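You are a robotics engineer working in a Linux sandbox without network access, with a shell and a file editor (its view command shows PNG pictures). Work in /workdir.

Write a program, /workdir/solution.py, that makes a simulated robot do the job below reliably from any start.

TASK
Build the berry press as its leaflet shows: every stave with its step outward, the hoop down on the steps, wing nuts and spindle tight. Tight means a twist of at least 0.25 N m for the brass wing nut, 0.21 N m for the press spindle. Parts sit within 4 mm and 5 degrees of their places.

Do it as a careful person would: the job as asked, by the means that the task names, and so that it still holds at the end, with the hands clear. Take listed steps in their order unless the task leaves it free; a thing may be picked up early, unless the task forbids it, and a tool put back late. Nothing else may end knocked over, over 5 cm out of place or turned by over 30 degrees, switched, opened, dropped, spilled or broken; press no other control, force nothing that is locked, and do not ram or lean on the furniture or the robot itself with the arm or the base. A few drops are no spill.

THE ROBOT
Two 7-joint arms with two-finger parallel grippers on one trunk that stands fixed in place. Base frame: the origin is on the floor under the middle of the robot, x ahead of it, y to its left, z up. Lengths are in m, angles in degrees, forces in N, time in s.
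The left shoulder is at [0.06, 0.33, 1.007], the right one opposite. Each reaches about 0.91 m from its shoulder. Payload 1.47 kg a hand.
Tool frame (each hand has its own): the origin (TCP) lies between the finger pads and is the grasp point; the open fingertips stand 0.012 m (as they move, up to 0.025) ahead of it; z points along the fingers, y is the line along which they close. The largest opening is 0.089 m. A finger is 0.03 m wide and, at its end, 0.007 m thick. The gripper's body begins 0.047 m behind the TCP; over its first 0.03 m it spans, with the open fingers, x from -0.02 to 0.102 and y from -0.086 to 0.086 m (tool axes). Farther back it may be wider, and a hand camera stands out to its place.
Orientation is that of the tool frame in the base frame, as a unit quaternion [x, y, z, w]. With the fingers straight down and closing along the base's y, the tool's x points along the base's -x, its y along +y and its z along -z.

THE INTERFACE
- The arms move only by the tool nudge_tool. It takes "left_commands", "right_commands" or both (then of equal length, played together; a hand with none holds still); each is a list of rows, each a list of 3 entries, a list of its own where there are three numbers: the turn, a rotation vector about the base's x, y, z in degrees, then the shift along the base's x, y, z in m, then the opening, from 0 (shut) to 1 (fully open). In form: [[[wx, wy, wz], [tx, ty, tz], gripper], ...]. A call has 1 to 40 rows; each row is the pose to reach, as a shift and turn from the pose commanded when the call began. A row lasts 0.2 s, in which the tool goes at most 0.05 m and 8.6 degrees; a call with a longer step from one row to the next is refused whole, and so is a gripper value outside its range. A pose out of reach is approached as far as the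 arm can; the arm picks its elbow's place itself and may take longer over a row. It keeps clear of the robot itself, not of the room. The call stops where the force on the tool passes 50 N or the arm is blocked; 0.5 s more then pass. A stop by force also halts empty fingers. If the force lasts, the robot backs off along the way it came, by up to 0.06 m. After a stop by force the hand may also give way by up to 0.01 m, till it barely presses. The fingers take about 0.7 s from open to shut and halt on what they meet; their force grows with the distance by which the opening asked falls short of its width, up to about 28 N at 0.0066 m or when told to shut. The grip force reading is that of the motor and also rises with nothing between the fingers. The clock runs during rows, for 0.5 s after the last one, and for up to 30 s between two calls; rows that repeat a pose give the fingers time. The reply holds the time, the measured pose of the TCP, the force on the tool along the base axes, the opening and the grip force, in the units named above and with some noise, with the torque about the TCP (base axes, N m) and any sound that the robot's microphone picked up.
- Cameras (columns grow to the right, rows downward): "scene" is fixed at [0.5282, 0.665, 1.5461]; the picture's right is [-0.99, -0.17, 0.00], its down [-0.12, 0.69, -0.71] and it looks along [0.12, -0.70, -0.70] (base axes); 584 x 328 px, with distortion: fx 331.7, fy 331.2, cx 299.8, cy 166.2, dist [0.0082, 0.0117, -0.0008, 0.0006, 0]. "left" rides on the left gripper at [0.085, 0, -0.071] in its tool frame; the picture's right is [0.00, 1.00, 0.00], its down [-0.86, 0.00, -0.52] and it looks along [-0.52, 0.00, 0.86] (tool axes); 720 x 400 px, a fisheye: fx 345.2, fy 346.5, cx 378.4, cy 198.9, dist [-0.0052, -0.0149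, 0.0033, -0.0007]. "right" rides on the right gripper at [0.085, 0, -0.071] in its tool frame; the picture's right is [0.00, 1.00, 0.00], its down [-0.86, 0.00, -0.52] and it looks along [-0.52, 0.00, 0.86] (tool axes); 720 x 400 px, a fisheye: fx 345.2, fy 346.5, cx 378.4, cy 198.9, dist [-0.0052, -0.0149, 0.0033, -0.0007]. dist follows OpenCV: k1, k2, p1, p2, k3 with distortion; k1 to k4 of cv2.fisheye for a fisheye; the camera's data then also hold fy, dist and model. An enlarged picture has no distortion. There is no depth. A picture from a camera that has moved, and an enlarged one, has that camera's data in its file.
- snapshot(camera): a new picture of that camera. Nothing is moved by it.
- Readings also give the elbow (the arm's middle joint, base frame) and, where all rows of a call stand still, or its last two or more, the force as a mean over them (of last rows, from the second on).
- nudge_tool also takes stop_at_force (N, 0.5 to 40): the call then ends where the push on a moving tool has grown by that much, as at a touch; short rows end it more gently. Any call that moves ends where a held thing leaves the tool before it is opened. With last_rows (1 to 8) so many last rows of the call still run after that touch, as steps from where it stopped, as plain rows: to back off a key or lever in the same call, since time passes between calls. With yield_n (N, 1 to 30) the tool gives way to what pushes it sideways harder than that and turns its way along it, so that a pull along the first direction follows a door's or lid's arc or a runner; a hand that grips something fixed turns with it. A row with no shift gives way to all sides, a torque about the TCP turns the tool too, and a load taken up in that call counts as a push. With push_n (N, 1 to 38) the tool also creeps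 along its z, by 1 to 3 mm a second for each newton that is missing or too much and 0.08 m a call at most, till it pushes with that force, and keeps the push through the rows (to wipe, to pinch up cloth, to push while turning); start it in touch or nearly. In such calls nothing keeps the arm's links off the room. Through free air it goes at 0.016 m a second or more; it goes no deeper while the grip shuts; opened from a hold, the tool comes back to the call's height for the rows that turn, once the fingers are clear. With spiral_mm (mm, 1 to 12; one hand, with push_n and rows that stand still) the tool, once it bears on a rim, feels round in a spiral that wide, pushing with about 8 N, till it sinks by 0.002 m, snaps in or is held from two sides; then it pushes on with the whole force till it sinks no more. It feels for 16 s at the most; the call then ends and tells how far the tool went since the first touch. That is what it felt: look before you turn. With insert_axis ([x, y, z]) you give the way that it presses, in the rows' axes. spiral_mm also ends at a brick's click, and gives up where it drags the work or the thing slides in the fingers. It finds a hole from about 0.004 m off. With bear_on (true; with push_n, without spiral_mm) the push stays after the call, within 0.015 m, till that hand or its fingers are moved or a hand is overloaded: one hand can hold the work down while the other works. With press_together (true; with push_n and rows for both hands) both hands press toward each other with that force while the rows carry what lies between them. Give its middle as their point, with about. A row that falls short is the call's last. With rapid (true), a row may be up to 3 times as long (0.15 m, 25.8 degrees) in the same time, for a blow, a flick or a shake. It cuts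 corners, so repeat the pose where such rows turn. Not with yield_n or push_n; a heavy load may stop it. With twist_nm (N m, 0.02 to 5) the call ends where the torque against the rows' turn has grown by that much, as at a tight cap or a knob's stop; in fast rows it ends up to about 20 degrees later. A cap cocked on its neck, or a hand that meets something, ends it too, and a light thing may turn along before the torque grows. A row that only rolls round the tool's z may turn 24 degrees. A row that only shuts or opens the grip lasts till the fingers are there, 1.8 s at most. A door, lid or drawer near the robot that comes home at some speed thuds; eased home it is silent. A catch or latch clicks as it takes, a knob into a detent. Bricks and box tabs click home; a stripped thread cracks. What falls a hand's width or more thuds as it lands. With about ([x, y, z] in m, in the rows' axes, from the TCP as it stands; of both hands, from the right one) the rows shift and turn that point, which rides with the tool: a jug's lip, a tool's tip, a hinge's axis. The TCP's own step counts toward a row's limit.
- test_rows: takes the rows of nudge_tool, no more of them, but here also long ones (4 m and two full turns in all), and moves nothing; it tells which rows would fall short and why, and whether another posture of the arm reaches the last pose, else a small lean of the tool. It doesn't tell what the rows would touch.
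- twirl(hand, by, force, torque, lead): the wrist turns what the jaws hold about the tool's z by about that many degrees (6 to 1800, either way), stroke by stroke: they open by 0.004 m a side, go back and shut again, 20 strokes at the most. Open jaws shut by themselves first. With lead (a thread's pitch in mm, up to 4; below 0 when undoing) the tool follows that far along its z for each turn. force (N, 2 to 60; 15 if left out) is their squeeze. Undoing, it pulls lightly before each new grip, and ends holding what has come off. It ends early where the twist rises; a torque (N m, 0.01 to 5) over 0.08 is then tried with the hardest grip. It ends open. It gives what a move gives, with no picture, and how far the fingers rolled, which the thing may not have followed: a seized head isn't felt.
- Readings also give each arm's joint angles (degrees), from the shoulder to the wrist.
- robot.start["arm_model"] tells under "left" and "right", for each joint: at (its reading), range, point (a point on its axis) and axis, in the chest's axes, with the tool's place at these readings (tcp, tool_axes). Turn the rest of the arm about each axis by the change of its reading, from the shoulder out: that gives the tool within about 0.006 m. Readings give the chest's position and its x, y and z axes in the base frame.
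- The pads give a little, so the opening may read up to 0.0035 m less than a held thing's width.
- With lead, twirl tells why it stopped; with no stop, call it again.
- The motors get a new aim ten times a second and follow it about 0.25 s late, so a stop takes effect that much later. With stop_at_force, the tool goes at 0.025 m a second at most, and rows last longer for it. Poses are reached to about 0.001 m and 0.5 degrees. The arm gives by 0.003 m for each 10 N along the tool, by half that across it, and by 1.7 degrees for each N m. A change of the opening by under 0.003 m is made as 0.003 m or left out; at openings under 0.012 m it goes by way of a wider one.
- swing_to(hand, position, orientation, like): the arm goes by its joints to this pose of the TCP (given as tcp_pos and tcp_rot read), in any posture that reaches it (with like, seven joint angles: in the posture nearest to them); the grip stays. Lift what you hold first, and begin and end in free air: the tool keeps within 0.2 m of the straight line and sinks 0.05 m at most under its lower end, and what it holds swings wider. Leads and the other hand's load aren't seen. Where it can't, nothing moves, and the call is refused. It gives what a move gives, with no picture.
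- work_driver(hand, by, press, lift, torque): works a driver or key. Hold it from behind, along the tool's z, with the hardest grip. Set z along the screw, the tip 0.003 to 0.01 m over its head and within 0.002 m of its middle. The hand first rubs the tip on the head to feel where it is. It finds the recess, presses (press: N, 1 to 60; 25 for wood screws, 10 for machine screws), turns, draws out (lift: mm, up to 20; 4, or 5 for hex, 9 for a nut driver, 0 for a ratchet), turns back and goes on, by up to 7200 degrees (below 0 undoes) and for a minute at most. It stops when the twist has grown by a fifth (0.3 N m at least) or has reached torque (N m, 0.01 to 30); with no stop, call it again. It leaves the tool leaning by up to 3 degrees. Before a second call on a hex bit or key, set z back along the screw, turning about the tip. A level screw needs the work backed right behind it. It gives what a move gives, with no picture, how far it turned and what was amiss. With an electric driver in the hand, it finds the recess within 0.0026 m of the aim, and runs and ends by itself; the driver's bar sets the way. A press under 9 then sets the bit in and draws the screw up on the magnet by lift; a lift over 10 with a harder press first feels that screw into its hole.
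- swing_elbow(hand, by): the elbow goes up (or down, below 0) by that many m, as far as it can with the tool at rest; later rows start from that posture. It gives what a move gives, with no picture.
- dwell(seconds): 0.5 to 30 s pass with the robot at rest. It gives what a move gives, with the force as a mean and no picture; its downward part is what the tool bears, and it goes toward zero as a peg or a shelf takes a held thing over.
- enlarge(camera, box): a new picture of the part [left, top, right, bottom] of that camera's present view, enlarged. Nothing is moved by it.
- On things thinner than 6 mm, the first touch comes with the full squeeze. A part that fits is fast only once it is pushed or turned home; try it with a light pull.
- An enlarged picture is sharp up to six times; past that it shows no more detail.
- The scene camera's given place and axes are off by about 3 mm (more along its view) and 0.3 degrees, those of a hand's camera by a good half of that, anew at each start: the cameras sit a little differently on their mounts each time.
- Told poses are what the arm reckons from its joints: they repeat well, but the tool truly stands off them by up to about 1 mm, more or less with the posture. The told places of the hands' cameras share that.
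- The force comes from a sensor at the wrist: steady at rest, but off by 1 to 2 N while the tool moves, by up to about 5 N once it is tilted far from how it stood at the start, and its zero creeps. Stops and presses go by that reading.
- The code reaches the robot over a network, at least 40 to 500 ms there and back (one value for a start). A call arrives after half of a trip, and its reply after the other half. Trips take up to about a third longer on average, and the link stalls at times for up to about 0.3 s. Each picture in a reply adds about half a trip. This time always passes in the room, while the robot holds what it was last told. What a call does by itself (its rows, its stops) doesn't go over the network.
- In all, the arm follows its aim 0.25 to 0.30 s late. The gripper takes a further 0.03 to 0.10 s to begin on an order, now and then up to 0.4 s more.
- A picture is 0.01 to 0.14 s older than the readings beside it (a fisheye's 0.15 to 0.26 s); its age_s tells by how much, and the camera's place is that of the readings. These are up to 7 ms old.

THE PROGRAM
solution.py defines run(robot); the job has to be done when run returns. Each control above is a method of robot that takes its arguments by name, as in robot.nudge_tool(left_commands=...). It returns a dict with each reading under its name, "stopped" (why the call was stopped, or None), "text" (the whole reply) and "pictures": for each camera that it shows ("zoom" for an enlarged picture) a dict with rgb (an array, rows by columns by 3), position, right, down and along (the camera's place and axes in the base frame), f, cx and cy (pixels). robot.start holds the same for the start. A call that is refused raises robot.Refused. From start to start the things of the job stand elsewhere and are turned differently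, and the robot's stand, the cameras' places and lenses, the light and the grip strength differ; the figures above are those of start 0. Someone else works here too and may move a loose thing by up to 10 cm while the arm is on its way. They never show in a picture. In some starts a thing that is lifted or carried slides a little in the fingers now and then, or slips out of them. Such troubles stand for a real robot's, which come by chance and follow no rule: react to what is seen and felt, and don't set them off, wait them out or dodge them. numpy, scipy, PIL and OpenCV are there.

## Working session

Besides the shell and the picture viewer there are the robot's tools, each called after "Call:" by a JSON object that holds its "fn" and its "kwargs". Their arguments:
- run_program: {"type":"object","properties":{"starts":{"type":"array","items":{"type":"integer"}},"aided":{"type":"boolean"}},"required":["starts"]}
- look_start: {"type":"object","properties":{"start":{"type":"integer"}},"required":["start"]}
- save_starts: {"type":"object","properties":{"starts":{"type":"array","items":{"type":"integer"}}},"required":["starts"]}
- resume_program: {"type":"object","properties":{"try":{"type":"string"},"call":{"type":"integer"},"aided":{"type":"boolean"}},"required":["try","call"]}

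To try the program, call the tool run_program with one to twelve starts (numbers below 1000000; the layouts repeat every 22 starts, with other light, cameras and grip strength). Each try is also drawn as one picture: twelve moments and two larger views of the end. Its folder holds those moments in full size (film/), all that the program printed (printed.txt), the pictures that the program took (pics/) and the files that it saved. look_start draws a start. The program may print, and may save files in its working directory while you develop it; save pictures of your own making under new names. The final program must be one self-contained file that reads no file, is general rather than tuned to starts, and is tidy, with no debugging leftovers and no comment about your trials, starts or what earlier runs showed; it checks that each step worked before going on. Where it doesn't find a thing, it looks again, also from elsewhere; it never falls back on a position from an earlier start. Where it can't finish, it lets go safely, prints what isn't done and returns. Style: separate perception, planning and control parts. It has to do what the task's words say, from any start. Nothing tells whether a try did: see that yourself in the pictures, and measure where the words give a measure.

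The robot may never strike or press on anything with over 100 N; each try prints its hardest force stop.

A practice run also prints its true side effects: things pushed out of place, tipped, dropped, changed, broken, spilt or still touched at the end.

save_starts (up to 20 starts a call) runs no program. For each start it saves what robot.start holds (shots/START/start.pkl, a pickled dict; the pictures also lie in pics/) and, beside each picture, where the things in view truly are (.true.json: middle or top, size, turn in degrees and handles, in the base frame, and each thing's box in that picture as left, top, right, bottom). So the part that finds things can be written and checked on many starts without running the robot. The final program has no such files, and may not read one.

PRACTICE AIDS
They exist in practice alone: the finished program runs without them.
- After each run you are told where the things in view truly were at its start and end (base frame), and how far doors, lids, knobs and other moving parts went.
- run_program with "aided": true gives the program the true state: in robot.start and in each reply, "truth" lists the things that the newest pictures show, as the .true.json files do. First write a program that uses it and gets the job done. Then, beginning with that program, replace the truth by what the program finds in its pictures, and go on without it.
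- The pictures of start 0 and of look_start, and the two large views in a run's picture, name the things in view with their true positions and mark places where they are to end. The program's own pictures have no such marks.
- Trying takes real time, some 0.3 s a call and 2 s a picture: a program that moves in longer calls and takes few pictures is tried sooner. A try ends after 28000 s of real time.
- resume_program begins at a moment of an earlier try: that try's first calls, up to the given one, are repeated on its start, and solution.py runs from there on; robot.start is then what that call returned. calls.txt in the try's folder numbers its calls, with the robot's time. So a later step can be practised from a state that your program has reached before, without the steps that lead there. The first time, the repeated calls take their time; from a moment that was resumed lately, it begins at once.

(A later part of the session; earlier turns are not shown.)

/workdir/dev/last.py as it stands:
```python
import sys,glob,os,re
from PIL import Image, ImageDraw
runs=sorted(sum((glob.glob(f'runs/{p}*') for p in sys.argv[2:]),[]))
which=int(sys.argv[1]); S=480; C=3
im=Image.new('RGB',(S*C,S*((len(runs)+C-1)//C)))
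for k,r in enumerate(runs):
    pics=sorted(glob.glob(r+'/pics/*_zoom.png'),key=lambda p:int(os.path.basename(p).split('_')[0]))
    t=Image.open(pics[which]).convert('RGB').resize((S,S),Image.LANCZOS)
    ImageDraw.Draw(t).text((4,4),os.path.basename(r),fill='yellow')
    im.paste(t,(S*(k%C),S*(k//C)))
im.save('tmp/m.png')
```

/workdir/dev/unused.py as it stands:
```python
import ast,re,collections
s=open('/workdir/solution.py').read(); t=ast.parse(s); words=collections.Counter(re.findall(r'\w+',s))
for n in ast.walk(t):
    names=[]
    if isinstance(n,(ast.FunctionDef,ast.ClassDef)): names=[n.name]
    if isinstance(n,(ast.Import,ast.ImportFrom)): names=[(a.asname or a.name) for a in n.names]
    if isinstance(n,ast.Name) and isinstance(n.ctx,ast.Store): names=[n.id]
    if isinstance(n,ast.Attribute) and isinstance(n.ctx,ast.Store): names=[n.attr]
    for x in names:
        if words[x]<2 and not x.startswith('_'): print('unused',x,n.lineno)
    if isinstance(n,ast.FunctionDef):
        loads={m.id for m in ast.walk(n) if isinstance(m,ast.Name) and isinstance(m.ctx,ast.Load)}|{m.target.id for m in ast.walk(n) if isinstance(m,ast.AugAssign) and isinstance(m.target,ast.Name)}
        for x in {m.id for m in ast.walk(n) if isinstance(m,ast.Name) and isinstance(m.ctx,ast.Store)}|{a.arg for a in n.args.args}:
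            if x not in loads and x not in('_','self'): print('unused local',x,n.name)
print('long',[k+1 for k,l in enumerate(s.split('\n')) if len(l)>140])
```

Call:
{"fn": "run_program", "kwargs": {"starts": [510,511,513,517,518,522,529,537,549]}}

```text
start 510: the program ran to its end; ended at 1248 s after 544 calls; force stops 0; side effects: none; picture: runs/049_start510/film.png
truly, at the start (base frame, m): berry press pan middle [0.709, 0.093, 0.825], turned -90.0 degrees; oak stave middle [0.588, 0.417, 0.8], turned -11.0 degrees; oak stave middle [0.579, 0.369, 0.8], turned -11.0 degrees; oak stave middle [0.57, 0.322, 0.8], turned -11.0 degrees; oak stave middle [0.643, 0.406, 0.8], turned -11.0 degrees; oak stave middle [0.634, 0.359, 0.8], turned -11.0 degrees; oak stave middle [0.625, 0.312, 0.8], turned -11.0 degrees; oak stave middle [0.586, -0.082, 0.8], turned 178.0 degrees; oak stave middle [0.585, -0.13, 0.8], turned 178.0 degrees; oak stave middle [0.583, -0.178, 0.8], turned 178.0 degrees; oak stave middle [0.642, -0.084, 0.8], turned 178.0 degrees; oak stave middle [0.641, -0.132, 0.8], turned 178.0 degrees; oak stave middle [0.639, -0.18, 0.8], turned 178.0 degrees; steel hoop middle [0.781, 0.331, 0.748], turned -105.0 degrees; round pressing plate middle [0.788, -0.137, 0.766], turned 91.0 degrees; oak cross beam middle [0.545, 0.117, 0.754], turned -95.0 degrees
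truly, at the end (base frame, m): berry press pan middle [0.598, 0.062, 0.825], turned -62.0 degrees; oak stave middle [0.674, 0.082, 0.808], turned -77.0 degrees; oak stave middle [0.559, 0.118, 0.808], turned 43.0 degrees; oak stave middle [0.627, 0.133, 0.808], turned -17.0 degrees; oak stave middle [0.54, 0.087, 0.808], turned 73.0 degrees; oak stave middle [0.591, 0.134, 0.808], turned 13.0 degrees; oak stave middle [0.657, 0.113, 0.808], turned -47.0 degrees; oak stave middle [0.539, 0.051, 0.808], turned 102.0 degrees; oak stave middle [0.653, 0.015, 0.808], turned -137.0 degrees; oak stave middle [0.585, 0.0, 0.808], turned 163.0 degrees; oak stave middle [0.673, 0.046, 0.808], turned -107.0 degrees; oak stave middle [0.621, -0.001, 0.808], turned -167.0 degrees; oak stave middle [0.555, 0.02, 0.808], turned 132.0 degrees; steel hoop middle [0.607, 0.065, 0.847], turned -106.0 degrees; round pressing plate middle [0.606, 0.067, 0.782], turned 142.0 degrees; oak cross beam middle [0.607, 0.066, 0.884], turned -62.0 degrees
The berry press is built.

start 511: the program ran to its end; ended at 1378 s after 565 calls; force stops 0; side effects: none; picture: runs/049_start511/film.png
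truly, at the start (base frame, m): berry press pan middle [0.709, 0.095, 0.825], turned -94.0 degrees; oak stave middle [0.54, 0.413, 0.8], turned 9.0 degrees; oak stave middle [0.547, 0.366, 0.8], turned 9.0 degrees; oak stave middle [0.555, 0.318, 0.8], turned 9.0 degrees; oak stave middle [0.595, 0.422, 0.8], turned 9.0 degrees; oak stave middle [0.603, 0.375, 0.8], turned 9.0 degrees; oak stave middle [0.61, 0.327, 0.8], turned 9.0 degrees; oak stave middle [0.56, -0.081, 0.8], turned -180.0 degrees; oak stave middle [0.56, -0.129, 0.8], turned -180.0 degrees; oak stave middle [0.56, -0.177, 0.8], turned -180.0 degrees; oak stave middle [0.616, -0.081, 0.8], turned -180.0 degrees; oak stave middle [0.616, -0.129, 0.8], turned -180.0 degrees; oak stave middle [0.616, -0.177, 0.8], turned -180.0 degrees; steel hoop middle [0.808, 0.369, 0.748], turned 34.0 degrees; round pressing plate middle [0.775, -0.135, 0.766], turned -123.0 degrees; oak cross beam middle [0.529, 0.115, 0.754], turned -89.0 degrees
truly, at the end (base frame, m): berry press pan middle [0.594, 0.046, 0.825], turned -64.0 degrees; oak stave middle [0.537, 0.073, 0.808], turned 71.0 degrees; oak stave middle [0.59, 0.119, 0.808], turned 11.0 degrees; oak stave middle [0.655, 0.095, 0.808], turned -50.0 degrees; oak stave middle [0.67, 0.063, 0.808], turned -80.0 degrees; oak stave middle [0.557, 0.103, 0.808], turned 41.0 degrees; oak stave middle [0.626, 0.115, 0.808], turned -19.0 degrees; oak stave middle [0.668, 0.027, 0.808], turned -109.0 degrees; oak stave middle [0.615, -0.018, 0.808], turned -170.0 degrees; oak stave middle [0.55, 0.005, 0.808], turned 131.0 degrees; oak stave middle [0.534, 0.038, 0.808], turned 101.0 degrees; oak stave middle [0.647, -0.003, 0.808], turned -139.0 degrees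; oak stave middle [0.579, -0.015, 0.808], turned 161.0 degrees; steel hoop middle [0.601, 0.05, 0.847], turned 25.0 degrees; round pressing plate middle [0.603, 0.05, 0.782], turned -75.0 degrees; oak cross beam middle [0.602, 0.05, 0.884], turned -65.0 degrees
The berry press is built.

start 513: the program ran to its end; ended at 1420 s after 566 calls; force stops 0; side effects: none; picture: runs/049_start513/film.png
truly, at the start (base frame, m): berry press pan middle [0.739, 0.107, 0.825], turned -81.0 degrees; oak stave middle [0.551, 0.404, 0.8], turned 8.0 degrees; oak stave middle [0.558, 0.356, 0.8], turned 8.0 degrees; oak stave middle [0.565, 0.309, 0.8], turned 8.0 degrees; oak stave middle [0.607, 0.412, 0.8], turned 8.0 degrees; oak stave middle [0.614, 0.364, 0.8], turned 8.0 degrees; oak stave middle [0.62, 0.317, 0.8], turned 8.0 degrees; oak stave middle [0.55, -0.08, 0.8], turned -174.0 degrees; oak stave middle [0.554, -0.128, 0.8], turned -174.0 degrees; oak stave middle [0.559, -0.176, 0.8], turned -174.0 degrees; oak stave middle [0.605, -0.075, 0.8], turned -174.0 degrees; oak stave middle [0.61, -0.122, 0.8], turned -174.0 degrees; oak stave middle [0.615, -0.17, 0.8], turned -174.0 degrees; steel hoop middle [0.777, 0.365, 0.748], turned 15.0 degrees; round pressing plate middle [0.829, -0.125, 0.766], turned 157.0 degrees; oak cross beam middle [0.566, 0.119, 0.754], turned -93.0 degrees
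truly, at the end (base frame, m): berry press pan middle [0.598, 0.061, 0.825], turned -64.0 degrees; oak stave middle [0.542, 0.088, 0.808], turned 71.0 degrees; oak stave middle [0.594, 0.133, 0.808], turned 11.0 degrees; oak stave middle [0.66, 0.11, 0.808], turned -49.0 degrees; oak stave middle [0.675, 0.078, 0.808], turned -80.0 degrees; oak stave middle [0.562, 0.118, 0.808], turned 40.0 degrees; oak stave middle [0.63, 0.13, 0.808], turned -19.0 degrees; oak stave middle [0.672, 0.042, 0.808], turned -109.0 degrees; oak stave middle [0.62, -0.003, 0.808], turned -170.0 degrees; oak stave middle [0.554, 0.02, 0.808], turned 130.0 degrees; oak stave middle [0.539, 0.052, 0.808], turned 101.0 degrees; oak stave middle [0.652, 0.013, 0.808], turned -139.0 degrees; oak stave middle [0.584, 0.0, 0.808], turned 160.0 degrees; steel hoop middle [0.607, 0.065, 0.847], turned 8.0 degrees; round pressing plate middle [0.608, 0.067, 0.782], turned 157.0 degrees; oak cross beam middle [0.607, 0.065, 0.884], turned -65.0 degrees
The berry press is built.

start 517: the program ran to its end; ended at 1720 s after 702 calls; force stops 0; side effects: none; picture: runs/049_start517/film.png
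truly, at the start (base frame, m): berry press pan middle [0.751, 0.102, 0.825], turned -91.0 degrees; oak stave middle [0.561, 0.401, 0.8], turned -12.0 degrees; oak stave middle [0.551, 0.354, 0.8], turned -12.0 degrees; oak stave middle [0.541, 0.307, 0.8], turned -12.0 degrees; oak stave middle [0.616, 0.39, 0.8], turned -12.0 degrees; oak stave middle [0.606, 0.343, 0.8], turned -12.0 degrees; oak stave middle [0.596, 0.296, 0.8], turned -12.0 degrees; oak stave middle [0.549, -0.088, 0.8], turned 173.0 degrees; oak stave middle [0.543, -0.136, 0.8], turned 173.0 degrees; oak stave middle [0.537, -0.183, 0.8], turned 173.0 degrees; oak stave middle [0.604, -0.095, 0.8], turned 173.0 degrees; oak stave middle [0.598, -0.143, 0.8], turned 173.0 degrees; oak stave middle [0.592, -0.19, 0.8], turned 173.0 degrees; steel hoop middle [0.783, 0.356, 0.748], turned 61.0 degrees; round pressing plate middle [0.729, -0.157, 0.766], turned -7.0 degrees; oak cross beam middle [0.568, 0.085, 0.754], turned -85.0 degrees
truly, at the end (base frame, m): berry press pan middle [0.594, 0.042, 0.825], turned -56.0 degrees; oak stave middle [0.668, 0.07, 0.808], turned -71.0 degrees; oak stave middle [0.534, 0.06, 0.808], turned 79.0 degrees; oak stave middle [0.615, 0.115, 0.808], turned -11.0 degrees; oak stave middle [0.55, 0.092, 0.808], turned 49.0 degrees; oak stave middle [0.579, 0.113, 0.808], turned 19.0 degrees; oak stave middle [0.648, 0.1, 0.808], turned -41.0 degrees; oak stave middle [0.67, 0.034, 0.808], turned -101.0 degrees; oak stave middle [0.625, -0.018, 0.808], turned -161.0 degrees; oak stave middle [0.557, -0.005, 0.808], turned 139.0 degrees; oak stave middle [0.537, 0.024, 0.808], turned 109.0 degrees; oak stave middle [0.654, 0.002, 0.808], turned -131.0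 degrees; oak stave middle [0.59, -0.021, 0.808], turned 169.0 degrees; steel hoop middle [0.603, 0.047, 0.847], turned 63.0 degrees; round pressing plate middle [0.603, 0.047, 0.782], turned 23.0 degrees; oak cross beam middle [0.603, 0.047, 0.884], turned -56.0 degrees
Setback: stave 4 did not go in.
Setback: the wing nut slipped out of the fingers.
The berry press is built.

start 518: the program ran to its end; ended at 1301 s after 565 calls; force stops 0; side effects: none; picture: runs/049_start518/film.png
truly, at the start (base frame, m): berry press pan middle [0.754, 0.064, 0.825], turned -91.0 degrees; oak stave middle [0.556, 0.331, 0.8], turned 0.0 degrees; oak stave middle [0.556, 0.283, 0.8], turned 0.0 degrees; oak stave middle [0.557, 0.235, 0.8], turned 0.0 degrees; oak stave middle [0.612, 0.331, 0.8], turned 0.0 degrees; oak stave middle [0.612, 0.283, 0.8], turned 0.0 degrees; oak stave middle [0.613, 0.235, 0.8], turned 0.0 degrees; oak stave middle [0.548, -0.124, 0.8], turned -174.0 degrees; oak stave middle [0.553, -0.172, 0.8], turned -174.0 degrees; oak stave middle [0.558, -0.219, 0.8], turned -174.0 degrees; oak stave middle [0.604, -0.118, 0.8], turned -174.0 degrees; oak stave middle [0.609, -0.166, 0.8], turned -174.0 degrees; oak stave middle [0.614, -0.214, 0.8], turned -174.0 degrees; steel hoop middle [0.782, 0.32, 0.748], turned -97.0 degrees; round pressing plate middle [0.787, -0.192, 0.766], turned -39.0 degrees; oak cross beam middle [0.566, 0.067, 0.754], turned -96.0 degrees
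truly, at the end (base frame, m): berry press pan middle [0.594, 0.04, 0.825], turned -60.0 degrees; oak stave middle [0.669, 0.063, 0.808], turned -75.0 degrees; oak stave middle [0.554, 0.094, 0.808], turned 45.0 degrees; oak stave middle [0.621, 0.112, 0.808], turned -15.0 degrees; oak stave middle [0.535, 0.063, 0.808], turned 75.0 degrees; oak stave middle [0.585, 0.112, 0.808], turned 15.0 degrees; oak stave middle [0.651, 0.094, 0.808], turned -45.0 degrees; oak stave middle [0.67, 0.027, 0.808], turned -105.0 degrees; oak stave middle [0.62, -0.022, 0.808], turned -165.0 degrees; oak stave middle [0.553, -0.004, 0.808], turned 135.0 degrees; oak stave middle [0.536, 0.027, 0.808], turned 105.0 degrees; oak stave middle [0.652, -0.004, 0.808], turned -135.0 degrees; oak stave middle [0.585, -0.022, 0.808], turned 165.0 degrees; steel hoop middle [0.603, 0.045, 0.847], turned -67.0 degrees; round pressing plate middle [0.603, 0.044, 0.782], turned 75.0 degrees; oak cross beam middle [0.603, 0.045, 0.884], turned -60.0 degrees
Setback: the hoop slipped out of the fingers.
The berry press is built.

start 522: the program ran to its end; ended at 1595 s after 664 calls; force stops 0; side effects: none; picture: runs/049_start522/film.png
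truly, at the start (base frame, m): berry press pan middle [0.752, -0.051, 0.825], turned 8.0 degrees; oak stave middle [0.562, 0.239, 0.8], turned -5.0 degrees; oak stave middle [0.558, 0.192, 0.8], turned -5.0 degrees; oak stave middle [0.553, 0.144, 0.8], turned -5.0 degrees; oak stave middle [0.618, 0.234, 0.8], turned -5.0 degrees; oak stave middle [0.614, 0.186, 0.8], turned -5.0 degrees; oak stave middle [0.609, 0.139, 0.8], turned -5.0 degrees; oak stave middle [0.558, -0.226, 0.8], turned -174.0 degrees; oak stave middle [0.563, -0.274, 0.8], turned -174.0 degrees; oak stave middle [0.569, -0.321, 0.8], turned -174.0 degrees; oak stave middle [0.613, -0.22, 0.8], turned -174.0 degrees; oak stave middle [0.619, -0.268, 0.8], turned -174.0 degrees; oak stave middle [0.624, -0.315, 0.8], turned -174.0 degrees; steel hoop middle [0.838, 0.233, 0.748], turned 173.0 degrees; round pressing plate middle [0.751, -0.266, 0.766], turned -84.0 degrees; oak cross beam middle [0.544, -0.047, 0.754], turned -91.0 degrees
truly, at the end (base frame, m): berry press pan middle [0.594, -0.074, 0.825], turned -43.0 degrees; oak stave middle [0.67, -0.064, 0.808], turned -88.0 degrees; oak stave middle [0.54, -0.034, 0.808], turned 62.0 degrees; oak stave middle [0.598, 0.003, 0.808], turned 2.0 degrees; oak stave middle [0.66, -0.03, 0.808], turned -58.0 degrees; oak stave middle [0.564, -0.008, 0.808], turned 32.0 degrees; oak stave middle [0.633, -0.006, 0.808], turned -28.0 degrees; oak stave middle [0.531, -0.069, 0.808], turned 92.0 degrees; oak stave middle [0.637, -0.126, 0.808], turned -148.0 degrees; oak stave middle [0.568, -0.128, 0.808], turned 152.0 degrees; oak stave middle [0.542, -0.103, 0.808], turned 122.0 degrees; oak stave middle [0.662, -0.099, 0.808], turned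 -118.0 degrees; oak stave middle [0.603, -0.136, 0.808], turned -178.0 degrees; steel hoop middle [0.601, -0.067, 0.847], turned -176.0 degrees; round pressing plate middle [0.601, -0.068, 0.782], turned -8.0 degrees; oak cross beam middle [0.601, -0.067, 0.884], turned -43.0 degrees
Setback: the fingers did not get round the beam.
Setback: stave 4 did not go in.
The berry press is built.

start 529: the program ran to its end; ended at 1265 s after 584 calls; force stops 0; side effects: none; picture: runs/049_start529/film.png
truly, at the start (base frame, m): berry press pan middle [0.768, -0.016, 0.825], turned -91.0 degrees; oak stave middle [0.575, 0.337, 0.8], turned 0.0 degrees; oak stave middle [0.575, 0.289, 0.8], turned 0.0 degrees; oak stave middle [0.575, 0.241, 0.8], turned 0.0 degrees; oak stave middle [0.631, 0.337, 0.8], turned 0.0 degrees; oak stave middle [0.631, 0.289, 0.8], turned 0.0 degrees; oak stave middle [0.631, 0.241, 0.8], turned 0.0 degrees; oak stave middle [0.543, -0.179, 0.8], turned -179.0 degrees; oak stave middle [0.544, -0.227, 0.8], turned -179.0 degrees; oak stave middle [0.544, -0.275, 0.8], turned -179.0 degrees; oak stave middle [0.599, -0.178, 0.8], turned -179.0 degrees; oak stave middle [0.6, -0.226, 0.8], turned -179.0 degrees; oak stave middle [0.6, -0.274, 0.8], turned -179.0 degrees; steel hoop middle [0.777, 0.239, 0.748], turned -109.0 degrees; round pressing plate middle [0.725, -0.229, 0.766], turned 177.0 degrees; oak cross beam middle [0.591, 0.036, 0.754], turned -81.0 degrees
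truly, at the end (base frame, m): berry press pan middle [0.595, -0.049, 0.825], turned -56.0 degrees; oak stave middle [0.668, -0.021, 0.808], turned -71.0 degrees; oak stave middle [0.535, -0.031, 0.808], turned 79.0 degrees; oak stave middle [0.648, 0.008, 0.808], turned -41.0 degrees; oak stave middle [0.55, 0.001, 0.808], turned 49.0 degrees; oak stave middle [0.58, 0.021, 0.808], turned 19.0 degrees; oak stave middle [0.616, 0.024, 0.808], turned -11.0 degrees; oak stave middle [0.671, -0.057, 0.808], turned -101.0 degrees; oak stave middle [0.626, -0.109, 0.808], turned -161.0 degrees; oak stave middle [0.558, -0.096, 0.808], turned 139.0 degrees; oak stave middle [0.537, -0.067, 0.808], turned 109.0 degrees; oak stave middle [0.655, -0.089, 0.808], turned -131.0 degrees; oak stave middle [0.59, -0.112, 0.808], turned 169.0 degrees; steel hoop middle [0.603, -0.043, 0.847], turned -134.0 degrees; round pressing plate middle [0.603, -0.043, 0.782], turned -128.0 degrees; oak cross beam middle [0.603, -0.044, 0.884], turned -56.0 degrees
The berry press is built.

start 537: the program ran to its end; ended at 1463 s after 598 calls; force stops 0; side effects: none; picture: runs/049_start537/film.png
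truly, at the start (base frame, m): berry press pan middle [0.705, 0.022, 0.825], turned -89.0 degrees; oak stave middle [0.548, 0.296, 0.8], turned -2.0 degrees; oak stave middle [0.546, 0.248, 0.8], turned -2.0 degrees; oak stave middle [0.545, 0.2, 0.8], turned -2.0 degrees; oak stave middle [0.604, 0.294, 0.8], turned -2.0 degrees; oak stave middle [0.602, 0.246, 0.8], turned -2.0 degrees; oak stave middle [0.601, 0.198, 0.8], turned -2.0 degrees; oak stave middle [0.565, -0.188, 0.8], turned -172.0 degrees; oak stave middle [0.572, -0.236, 0.8], turned -172.0 degrees; oak stave middle [0.578, -0.283, 0.8], turned -172.0 degrees; oak stave middle [0.621, -0.18, 0.8], turned -172.0 degrees; oak stave middle [0.627, -0.228, 0.8], turned -172.0 degrees; oak stave middle [0.634, -0.275, 0.8], turned -172.0 degrees; steel hoop middle [0.727, 0.28, 0.748], turned 2.0 degrees; round pressing plate middle [0.772, -0.196, 0.766], turned -92.0 degrees; oak cross beam middle [0.542, 0.018, 0.754], turned -89.0 degrees
truly, at the end (base frame, m): berry press pan middle [0.599, -0.056, 0.825], turned -48.0 degrees; oak stave middle [0.675, -0.053, 0.808], turned -93.0 degrees; oak stave middle [0.547, -0.013, 0.808], turned 57.0 degrees; oak stave middle [0.609, 0.019, 0.808], turned -3.0 degrees; oak stave middle [0.667, -0.018, 0.808], turned -62.0 degrees; oak stave middle [0.574, 0.011, 0.808], turned 27.0 degrees; oak stave middle [0.643, 0.009, 0.808], turned -32.0 degrees; oak stave middle [0.537, -0.047, 0.808], turned 88.0 degrees; oak stave middle [0.638, -0.111, 0.808], turned -153.0 degrees; oak stave middle [0.569, -0.108, 0.808], turned 147.0 degrees; oak stave middle [0.544, -0.082, 0.808], turned 117.0 degrees; oak stave middle [0.664, -0.087, 0.808], turned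 -123.0 degrees; oak stave middle [0.603, -0.119, 0.808], turned 177.0 degrees; steel hoop middle [0.606, -0.051, 0.847], turned -35.0 degrees; round pressing plate middle [0.606, -0.05, 0.782], turned -63.0 degrees; oak cross beam middle [0.606, -0.05, 0.884], turned -48.0 degrees
Setback: the spindle needs another grasp.
Setback: the spindle slipped out of the fingers.
The berry press is built.

start 549: the program ran to its end; ended at 1278 s after 550 calls; force stops 0; side effects: none; picture: runs/049_start549/film.png
truly, at the start (base frame, m): berry press pan middle [0.78, 0.0, 0.825], turned -91.0 degrees; oak stave middle [0.547, 0.271, 0.8], turned 2.0 degrees; oak stave middle [0.548, 0.223, 0.8], turned 2.0 degrees; oak stave middle [0.549, 0.175, 0.8], turned 2.0 degrees; oak stave middle [0.603, 0.272, 0.8], turned 2.0 degrees; oak stave middle [0.604, 0.224, 0.8], turned 2.0 degrees; oak stave middle [0.605, 0.176, 0.8], turned 2.0 degrees; oak stave middle [0.539, -0.193, 0.8], turned -176.0 degrees; oak stave middle [0.543, -0.241, 0.8], turned -176.0 degrees; oak stave middle [0.546, -0.289, 0.8], turned -176.0 degrees; oak stave middle [0.595, -0.189, 0.8], turned -176.0 degrees; oak stave middle [0.599, -0.237, 0.8], turned -176.0 degrees; oak stave middle [0.602, -0.285, 0.8], turned -176.0 degrees; steel hoop middle [0.742, 0.267, 0.748], turned 106.0 degrees; round pressing plate middle [0.798, -0.227, 0.766], turned 148.0 degrees; oak cross beam middle [0.562, -0.018, 0.754], turned -107.0 degrees
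truly, at the end (base frame, m): berry press pan middle [0.595, -0.054, 0.825], turned -68.0 degrees; oak stave middle [0.672, -0.041, 0.808], turned -83.0 degrees; oak stave middle [0.561, 0.005, 0.808], turned 37.0 degrees; oak stave middle [0.63, 0.014, 0.808], turned -23.0 degrees; oak stave middle [0.54, -0.024, 0.808], turned 67.0 degrees; oak stave middle [0.595, 0.019, 0.808], turned 7.0 degrees; oak stave middle [0.659, -0.008, 0.808], turned -52.0 degrees; oak stave middle [0.667, -0.077, 0.808], turned -113.0 degrees; oak stave middle [0.612, -0.119, 0.808], turned -173.0 degrees; oak stave middle [0.549, -0.092, 0.808], turned 127.0 degrees; oak stave middle [0.535, -0.059, 0.808], turned 97.0 degrees; oak stave middle [0.646, -0.105, 0.808], turned -143.0 degrees; oak stave middle [0.577, -0.114, 0.808], turned 157.0 degrees; steel hoop middle [0.604, -0.049, 0.847], turned 92.0 degrees; round pressing plate middle [0.603, -0.05, 0.782], turned -165.0 degrees; oak cross beam middle [0.604, -0.051, 0.884], turned -67.0 degrees
Setback: the wing nut is not where it was.
The berry press is built.
```

```bash
cd /workdir && OMP_NUM_THREADS=1 python dev/last.py -1 049; cmp solution.py runs/049_start510/solution.py && cmp solution.py runs/047_start446/solution.py && echo unchanged; cat runs/04[789]_*/printed.txt | sort | uniq -c; grep -l slipped runs/04[789]_*/printed.txt; grep -n "open(\|pickle\|truth\|imwrite\|np.load\|np.save" solution.py; python dev/unused.py; grep -n "def screw" -A48 solution.py
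```

```text
unchanged
      3 Setback: stave 4 did not go in.
      1 Setback: the beam is not where it was.
      1 Setback: the beam slipped out of the fingers.
      2 Setback: the fingers did not get round the beam.
      1 Setback: the fingers did not get round the plate.
      1 Setback: the hand was held up on its way.
      1 Setback: the hoop slipped out of the fingers.
      1 Setback: the pan needs another grasp.
      1 Setback: the plate is not where it was.
      5 Setback: the spindle needs another grasp.
      1 Setback: the spindle slipped out of the fingers.
      1 Setback: the stave slipped out of the fingers.
      1 Setback: the tube slipped out of the fingers.
      1 Setback: the wing nut is not where it was.
      2 Setback: the wing nut slipped out of the fingers.
     27 The berry press is built.
runs/047_start459/printed.txt
runs/047_start461/printed.txt
runs/048_start475/printed.txt
runs/049_start517/printed.txt
runs/049_start518/printed.txt
runs/049_start537/printed.txt
long []
1827:    def screw(self, thread, lowest):
1828-        """Runs down the screw that stands between the open fingers, a turn at a time; returns whether it came tight.
1829-
1830-        The fingers follow it down to the height `lowest`, and end open.
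1831-        """
1832-        opening, place = self.width, self.aim[:3, 3].copy()
1833-        for _ in range(round((place[2] - lowest) / thread.pitch) + 6):
1834-            self.roll(-180 * max(0, (self.wind + self.WIND_LIMIT + 22) // 180), rise=4 * MM)
1835-            self.aim = self.pose
1836-            self.move(frame(place, self.pose[:3, 1], -Z))
1837-            if self.grip(0) < 15 * MM:
1838-                self.grip(opening)
1839-                break
1840-            start = self.wind
1841-            stopped = self.roll(1.03 * (self.WIND_LIMIT - start), 23 if place[2] - lowest > 2 * thread.pitch else 12,
1842-                                push_n=4, twist_nm=0.15)
1843-            place[2] = max(lowest, place[2] - thread.pitch * (self.wind - start) / 360)
1844-            tight = stopped and self.wrench(1.6 * thread.twist)
1845-            self.grip(opening)
1846-            if tight:
1847-                return True
1848-        return False
1849-
1850-    def wrench(self, twist):
1851-        """Turns on by small steps; returns whether the twist was reached."""
1852-        for _ in range(20):
1853-            if self.wind >= self.WIND_LIMIT:
1854-                break
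1855-            self.roll(3)
1856-            if self.reading("moment")[2] >= twist:
1857-                return True
1858-        return False
1859-
1860-    def swing(self, joints):
1861-        pose = self.arm.pose(joints)
1862-        self.call("swing_to", hand=self.side, position=pose[:3, 3].tolist(), like=[float(angle) for angle in joints],
1863-                  orientation=Rotation.from_matrix(pose[:3, :3]).as_quat().tolist())
1864-        self.aim = self.pose
1865-
1866-    def untangle(self):
1867-        """Takes the arm by its joints, with the fingers swung up and ahead on the way, to its usual posture."""
1868-        for joints in np.linspace(self.reading("joint angles"), [0, 0, 0, 100, 0, 10, 0], 6)[1:]:
1869-            self.swing(joints)
1870-        self.swing([0, 5, 0, 85, 0, 75, 0])
1871-
1872-    def look(self, points=None):
1873-        """An enlarged picture of the given points, or of as much as the camera shows."""
1874-        height, width = self.lens["rgb"].shape[:2]
1875-        middle, half = np.array([self.lens["cx"], self.lens["cy"]]), height // 2
```

View /workdir/tmp/m.png

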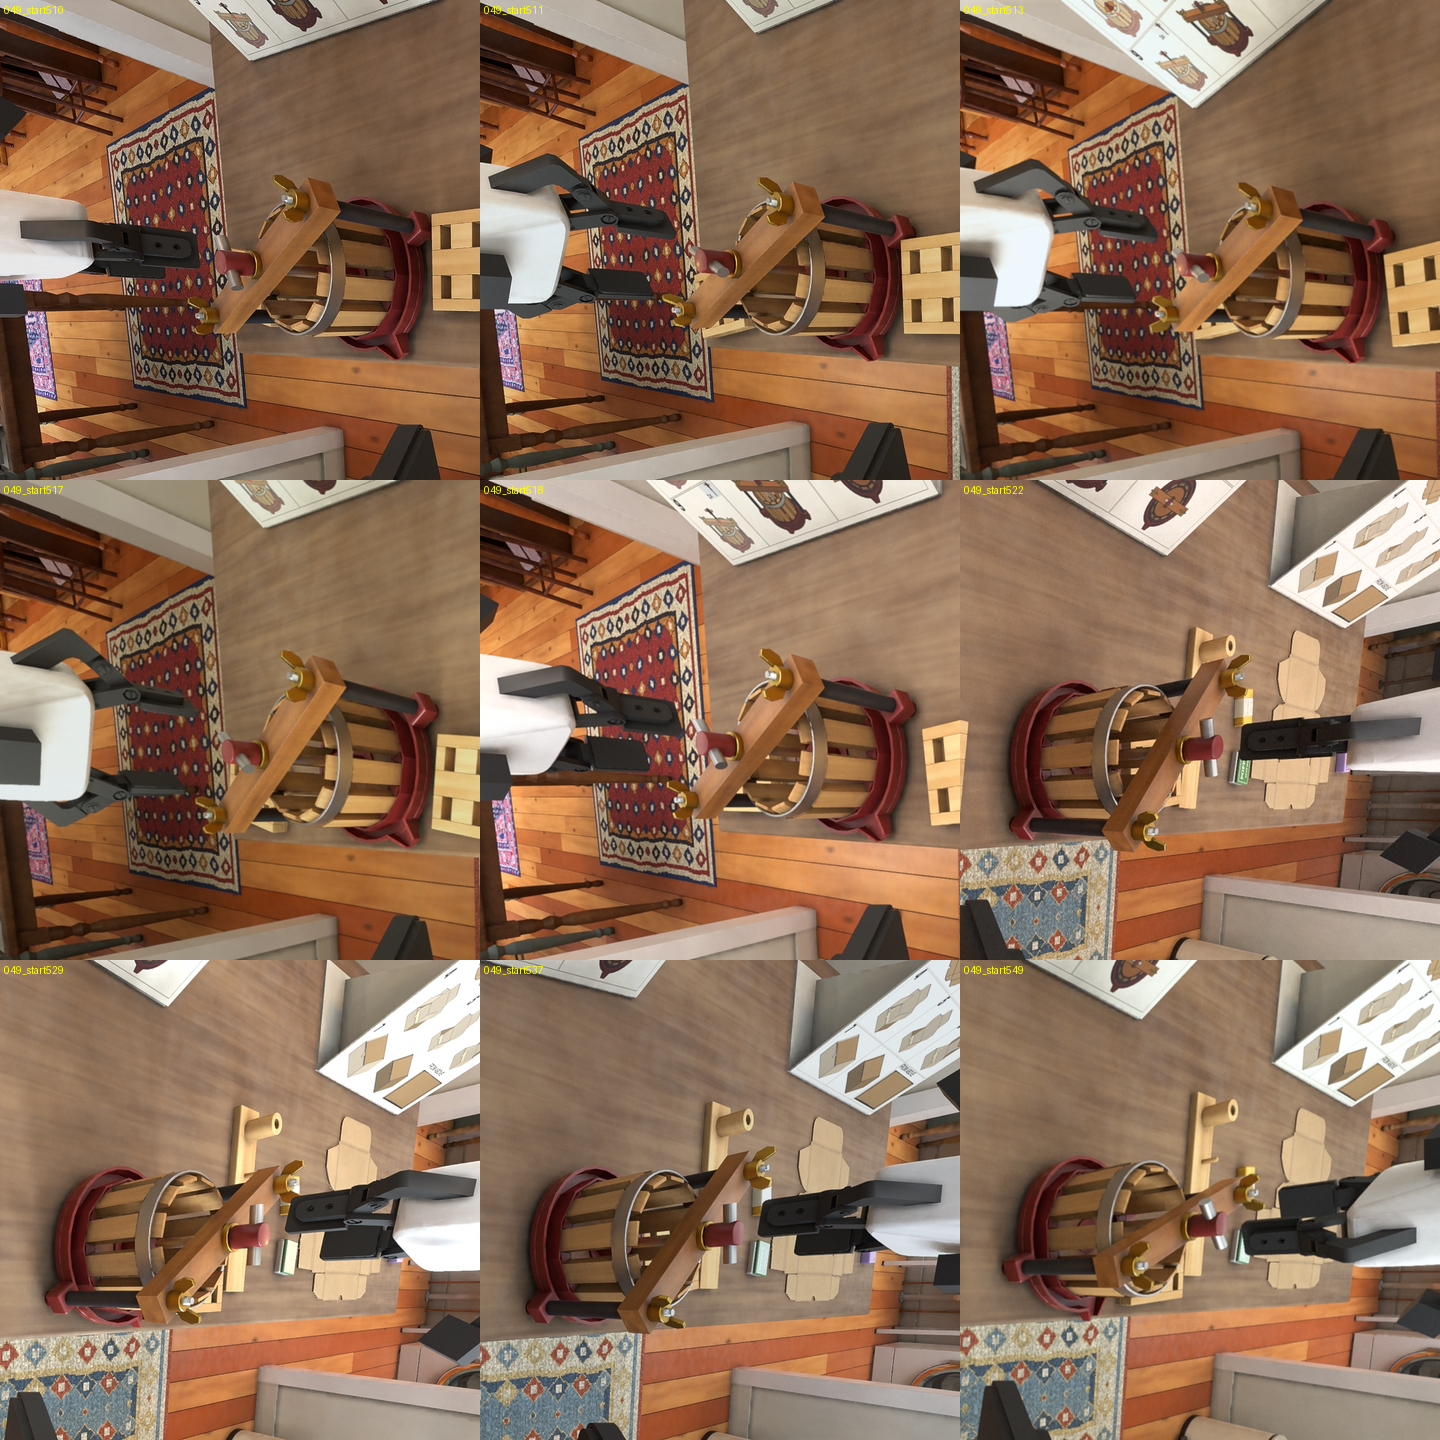

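```bash
cd /workdir && ls runs/049_start522/pics | grep png | sed -n 1,90p | tr '\n' ' '; echo; sed -n 20,150p runs/049_start522/calls.txt | awk '{printf "%s:%s:%s  ", $1,$2,$4}'; echo; cat dev/trace.py; cat dev/last.py; ls dev
```

```text
000_left.png 000_right.png 000_scene.png 005_zoom.png 007_zoom.png 009_zoom.png 012_zoom.png 016_zoom.png 018_zoom.png 020_zoom.png 023_zoom.png 028_zoom.png 039_zoom.png 042_zoom.png 046_zoom.png 055_zoom.png 075_zoom.png 077_zoom.png 080_zoom.png 094_zoom.png 096_zoom.png 100_zoom.png 107_zoom.png 109_zoom.png 111_zoom.png 118_zoom.png 119_zoom.png 125_zoom.png 126_zoom.png 129_zoom.png 136_zoom.png 137_zoom.png 142_zoom.png 143_zoom.png 147_zoom.png 155_zoom.png 156_zoom.png 161_zoom.png 162_zoom.png 166_zoom.png 173_zoom.png 174_zoom.png 180_zoom.png 181_zoom.png 186_zoom.png 193_zoom.png 194_zoom.png 199_zoom.png 200_zoom.png 204_zoom.png 205_zoom.png 215_zoom.png 223_zoom.png 224_zoom.png 238_zoom.png 239_zoom.png 247_zoom.png 248_zoom.png 256_zoom.png 257_zoom.png 261_zoom.png 262_zoom.png 264_zoom.png 271_zoom.png 273_zoom.png 275_zoom.png 282_zoom.png 283_zoom.png 293_zoom.png 294_zoom.png 298_zoom.png 299_zoom.png 301_zoom.png 308_zoom.png 309_zoom.png 314_zoom.png 315_zoom.png 317_zoom.png 325_zoom.png 326_zoom.png 331_zoom.png 332_zoom.png 337_zoom.png 345_zoom.png 346_zoom.png 351_zoom.png 352_zoom.png 354_zoom.png 362_zoom.png 363_zoom.png 
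20:27.5:nudge_tool  21:62.9:nudge_tool  22:65.8:nudge_tool  23:65.8:enlarge  24:67.0:nudge_tool  25:69.9:nudge_tool  26:70.9:nudge_tool  27:71.9:nudge_tool  28:75.2:nudge_tool  29:80.8:nudge_tool  30:84.7:nudge_tool  31:84.7:enlarge  32:87.3:nudge_tool  33:87.3:enlarge  34:120.6:nudge_tool  35:126.3:nudge_tool  36:126.3:enlarge  37:127.7:nudge_tool  38:131.1:nudge_tool  39:132.6:nudge_tool  40:134.4:nudge_tool  41:139.8:nudge_tool  42:146.0:nudge_tool  43:146.2:enlarge  44:148.0:nudge_tool  45:151.4:nudge_tool  46:152.7:nudge_tool  47:153.9:nudge_tool  48:155.3:nudge_tool  49:156.6:nudge_tool  50:158.2:nudge_tool  51:160.8:nudge_tool  52:164.0:nudge_tool  53:168.1:nudge_tool  54:170.7:nudge_tool  55:172.5:nudge_tool  56:173.6:nudge_tool  57:177.0:nudge_tool  58:180.9:nudge_tool  59:180.9:enlarge  60:183.7:nudge_tool  61:183.8:enlarge  62:200.6:nudge_tool  63:200.7:enlarge  64:202.0:nudge_tool  65:205.4:nudge_tool  66:206.7:nudge_tool  67:207.9:nudge_tool  68:209.4:nudge_tool  69:210.9:nudge_tool  70:212.1:nudge_tool  71:213.9:nudge_tool  72:215.0:nudge_tool  73:218.2:nudge_tool  74:223.7:nudge_tool  75:223.8:enlarge  76:226.5:nudge_tool  77:226.6:enlarge  78:254.2:nudge_tool  79:258.0:nudge_tool  80:258.0:enlarge  81:259.1:nudge_tool  82:261.5:nudge_tool  83:262.7:nudge_tool  84:266.0:nudge_tool  85:269.5:nudge_tool  86:269.6:enlarge  87:272.3:nudge_tool  88:272.4:enlarge  89:280.3:nudge_tool  90:280.3:enlarge  91:281.4:nudge_tool  92:284.9:nudge_tool  93:286.1:nudge_tool  94:287.9:nudge_tool  95:290.5:nudge_tool  96:290.5:enlarge  97:290.7:enlarge  98:292.1:nudge_tool  99:295.6:nudge_tool  100:296.9:nudge_tool  101:300.1:nudge_tool  102:300.1:enlarge  103:300.3:enlarge  104:305.8:nudge_tool  105:309.3:nudge_tool  106:309.3:enlarge  107:310.5:nudge_tool  108:313.9:nudge_tool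  109:315.1:nudge_tool  110:317.0:nudge_tool  111:320.7:nudge_tool  112:320.7:enlarge  113:320.9:enlarge  114:322.2:nudge_tool  115:325.6:nudge_tool  116:326.8:nudge_tool  117:330.1:nudge_tool  118:330.1:enlarge  119:330.3:enlarge  120:335.1:nudge_tool  121:338.8:nudge_tool  122:338.9:enlarge  123:340.0:nudge_tool  124:343.5:nudge_tool  125:344.9:nudge_tool  126:346.7:nudge_tool  127:349.8:nudge_tool  128:354.0:nudge_tool  129:354.1:enlarge  130:354.2:enlarge  131:357.6:nudge_tool  132:361.1:nudge_tool  133:362.3:nudge_tool  134:365.6:nudge_tool  135:365.7:enlarge  136:365.9:enlarge  137:370.9:nudge_tool  138:374.4:nudge_tool  139:374.4:enlarge  140:375.6:nudge_tool  141:379.0:nudge_tool  142:380.2:nudge_tool  143:382.1:nudge_tool  144:387.0:nudge_tool  145:391.3:nudge_tool  146:391.3:enlarge  147:391.5:enlarge  148:395.1:nudge_tool  149:398.5:nudge_tool  150:399.8:nudge_tool  
import pickle,time,traceback,os,builtins
def _f(a,n=1): return ' '.join('%.*f'%(n,x) for x in np.ravel(a))
def _p(p): return '(%s y%.1f t%.1f)'%(_f(p[:3,3]*1000),heading(p[:3,0]),min(angle_between(p[:3,2],Z),angle_between(p[:3,2],-Z)))
_N=[0,0,0]; _T0=time.time(); _LOG=open('log.txt','w'); A=[None]
def log(*a): builtins.print(*a,file=_LOG,flush=True)
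def print(*a):
    log('!! PRINT',_N[0],*a)
    if A[0].bench.ground: save('print')
_call=Hand.call
def call(self,control,**a):
    old=self.readings.get('truth'); r=_call(self,control,**a); _N[0]+=1
    if control=='enlarge' and _N[2]: self.readings['truth']=(old or [])+(r.get('truth') or [])
    _N[2]=control=='enlarge'
    o={k:v for k,v in a.items() if 'commands' not in k and k not in('hand','camera','position','orientation','like','insert_axis')}
    n=len(a.get(self.side+'_commands',[])); E=''
    if n and not r['stopped'] and set(o)<={'stop_at_force'}:
        w,t,_=a[self.side+'_commands'][-1]; e=(self.pose-displaced(self.aim,w,t))[:3,3]*1000
        if norm(e)>2: E='e '+_f(e)
        if norm(e)>3.5 and norm(self.reading('ft_force'))<6: E+=' SHORT J '+_f(self.reading('joint angles'),0)
    if control=='enlarge': log('#%d look'%_N[0],self.side[0],a['box'])
    else: log('#%d t%.0f'%(_N[0],r['t']),control[:5],self.side[0],n,o or '',_p(self.pose),'F',_f(self.reading('ft_force')),'M',_f(self.reading('moment'),2),'w%.1f'%(self.reading('opening')*1000),'j7 %.0f'%self.reading('joint angles')[6],E+(' TANGLED '+_f(self.reading('joint angles'),0))*bool(self.tangled),(r['stopped'] or '').split('): ')[-1][:45])
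    txt=' | '.join(l for l in r['text'].split('\n') if l.strip() and not l.startswith(('left_','right_','chest','t:','stopped in','truth','stops so far')) and 'joints allow' not in l and 'mean' not in l)
    if txt and control!='enlarge': log('   TEXT',txt[:400])
    return r
Hand.call=call
def overlay(view,things,others):
    im=view.rgb[:,:,::-1].copy()
    for t in things:
        for u in view.project(apply(t.pose,t.shape.points[view.edges_of(t,others)])): cv2.circle(im,tuple(np.round(u*16).astype(int)),14,(0,255,0),-1,cv2.LINE_AA,4)
    return im
def truth_of(t):
    tr=[x for x in A[0].bench.hands[0].readings.get('truth') or [] if t.kind.name in x['name']]
    if not tr: return ''
    x=min(tr,key=lambda x:norm(t.middle-x['centre']))
    return 'TRUTH d '+_f((t.middle-x['centre'])*1000)+' dyaw %.1f tilt %s'%(wrapped(heading(t.pose[:3,0])-x.get('yaw',0),t.kind.period or 1e-3),x.get('tilt'))
def traced(f,name,which,view):
    def g(*a,**k):
        t=which(a); before=t.pose; r=f(*a,**k); v=view(a)
        if _N[1]: return r
        log('   ',name,t.kind.name,_p(t.pose),'moved',_f((t.middle-apply(before,t.shape.middle))*1000),'rot',_f(rotation_between(before,t.pose)),'score %.2f'%r,_f([agreement(t,[w],A[0].bench.things) for w in v],2)*(len(v)>1),truth_of(t))
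        cv2.imwrite('o%03d_%s.jpg'%(_N[0],name),np.hstack([overlay(w,[t]+[A[0].bench.pan]*(k>0),A[0].bench.things) for k,w in enumerate(v)]),[1,80]); return r
    return g
refit=traced(refit,'refit',lambda a:a[0],lambda a:a[1]); fit_held=traced(fit_held,'held',lambda a:a[0],lambda a:a[3]); fit_seated=traced(fit_seated,'seated',lambda a:a[0],lambda a:a[3])
Bench.register=traced(Bench.register,'register',lambda a:a[0].pan,lambda a:[a[1]])
_align=align
def align(v,t,o):
    b=v.pose; r=_align(v,t,o); log('    align pan moved',_f((apply(b@inverse(v.pose),t.middle)-t.middle)*1000),'rot',_f(rotation_between(v.pose,b),2),'score %.2f'%r); return r
_track=track
def track(search,movable,things,wanted):
    old={t:t.middle for t in movable}; _N[1]=1; r=_track(search,movable,things,wanted); _N[1]=0
    for t in movable:
        if t is wanted or norm(t.middle-old[t])>.004: log('    TRACK',t.kind.name,'*'*(t is wanted),_p(t.pose),'moved',_f((t.middle-old[t])*1000),'like %.2f'%t.likeness,truth_of(t))
    cv2.imwrite('o%03d_track.jpg'%_N[0],np.hstack([overlay(v,movable,things) for v in search.views[:2]]),[1,80]); return r
KINDS={k.name:k for k in (PAN,STAVE,RACK,HOOP,PLATE,TUBE,BOARD,BEAM,NUT,SPINDLE)}
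def save(tag=''):
    b=A[0].bench
    pickle.dump(([(t.kind.name,t.pose,t in b.built) for t in b.things],b.ground.inland.astype(np.float16),b.ground.heights.astype(np.float32),[(h.mount,h.width,b.things.index(h.load) if h.load else None,h.hold) for h in b.hands]),open('s%03d.pkl'%_N[0],'wb'))
    if tag!='print': log('== SAVE',_N[0],tag,'real %.0f cpu %.0f'%(time.time()-_T0,time.process_time()))
def restore(b,blob,n):
    import base64,zlib
    th,inl,h,hs=pickle.loads(zlib.decompress(base64.b85decode(blob))); b.ground=Ground.__new__(Ground); b.ground.inland,b.ground.heights=inl.astype(float),h
    b.things=[Thing(KINDS[k],p) for k,p,_ in th]; b.built={t:inverse(th[0][1])@t.pose for t,x in zip(b.things,th) if x[2]}
    for hand,(m,w,l,ho) in zip(b.hands,hs): hand.mount,hand.width,hand.load,hand.hold=m,w,None if l is None else b.things[l],ho
    _N[0]=n
    if not b.loose(BEAM): b.pan.shape=PAN.shape.joined(BEAM.shape,Z*.129)
_persist=Handler.persist
def persist(self,step,*a):
    if step.__name__=='lift_beam':
        save('survey'); log('FOUND',[(t.kind.name,_p(t.pose),round(t.likeness,2)) for t in self.bench.things if t.kind is not STAVE],'staves',_f([t.likeness for t in self.bench.loose(STAVE)],2))
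    if 'STATE' in globals() and self.bench.built and not a: return
    _persist(self,step,*a); save(step.__name__+' '+(a[0].name if a else ''))
Handler.persist=persist
_init=Assembly.__init__
def init(self,robot):
    if 'STATE' in globals():
        for c in ('left','right'): r=robot.snapshot(camera=c); P={**robot.start['pictures'],**r['pictures']}; robot.start.update(r); robot.start['pictures']=P
    _init(self,robot); A[0]=self
    if 'STATE' in globals(): self.bench.take_stock=lambda:restore(self.bench,*STATE)
    if 'FIRST' in globals(): del self.seats[:FIRST]
Assembly.__init__=init
_run=run
def run(robot):
    try: _run(robot)
    except Exception: log('!! '+traceback.format_exc())
    builtins.print(' '*3000)
def _todo(names):
    i0=Assembly.__init__
    def i1(self,robot):
        i0(self,robot); self.seats[:]=[s for n in names for s in self.seats if s.name==n]
    Assembly.__init__=i1; Assembly.farthest_first=lambda s,x:x
import sys,glob,os,re
from PIL import Image, ImageDraw
runs=sorted(sum((glob.glob(f'runs/{p}*') for p in sys.argv[2:]),[]))
which=int(sys.argv[1]); S=480; C=3
im=Image.new('RGB',(S*C,S*((len(runs)+C-1)//C)))
for k,r in enumerate(runs):
    pics=sorted(glob.glob(r+'/pics/*_zoom.png'),key=lambda p:int(os.path.basename(p).split('_')[0]))
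    t=Image.open(pics[which]).convert('RGB').resize((S,S),Image.LANCZOS)
    ImageDraw.Draw(t).text((4,4),os.path.basename(r),fill='yellow')
    im.paste(t,(S*(k%C),S*(k//C)))
im.save('tmp/m.png')
allfind.py
base0.py
cases.py
corpus.py
det.py
drawdrop.py
drops.py
dry.py
dry_aside.py
dv.py
ed.py
gr.py
gr.sh
keep.sh
kit_parametric.py
last.py
lg.sh
meas.py
mischief.py
mix.py
nutgrips.py
one.py
only_drag.py
only_survey.py
ov.py
plan.py
r275.py
r275b.py
r323.py
r446.py
retrack.py
state.py
stats.py
sum.py
t1.py
t2.py
t3.py
t4.py
t_survey.py
tail.py
trace.py
unused.py
```

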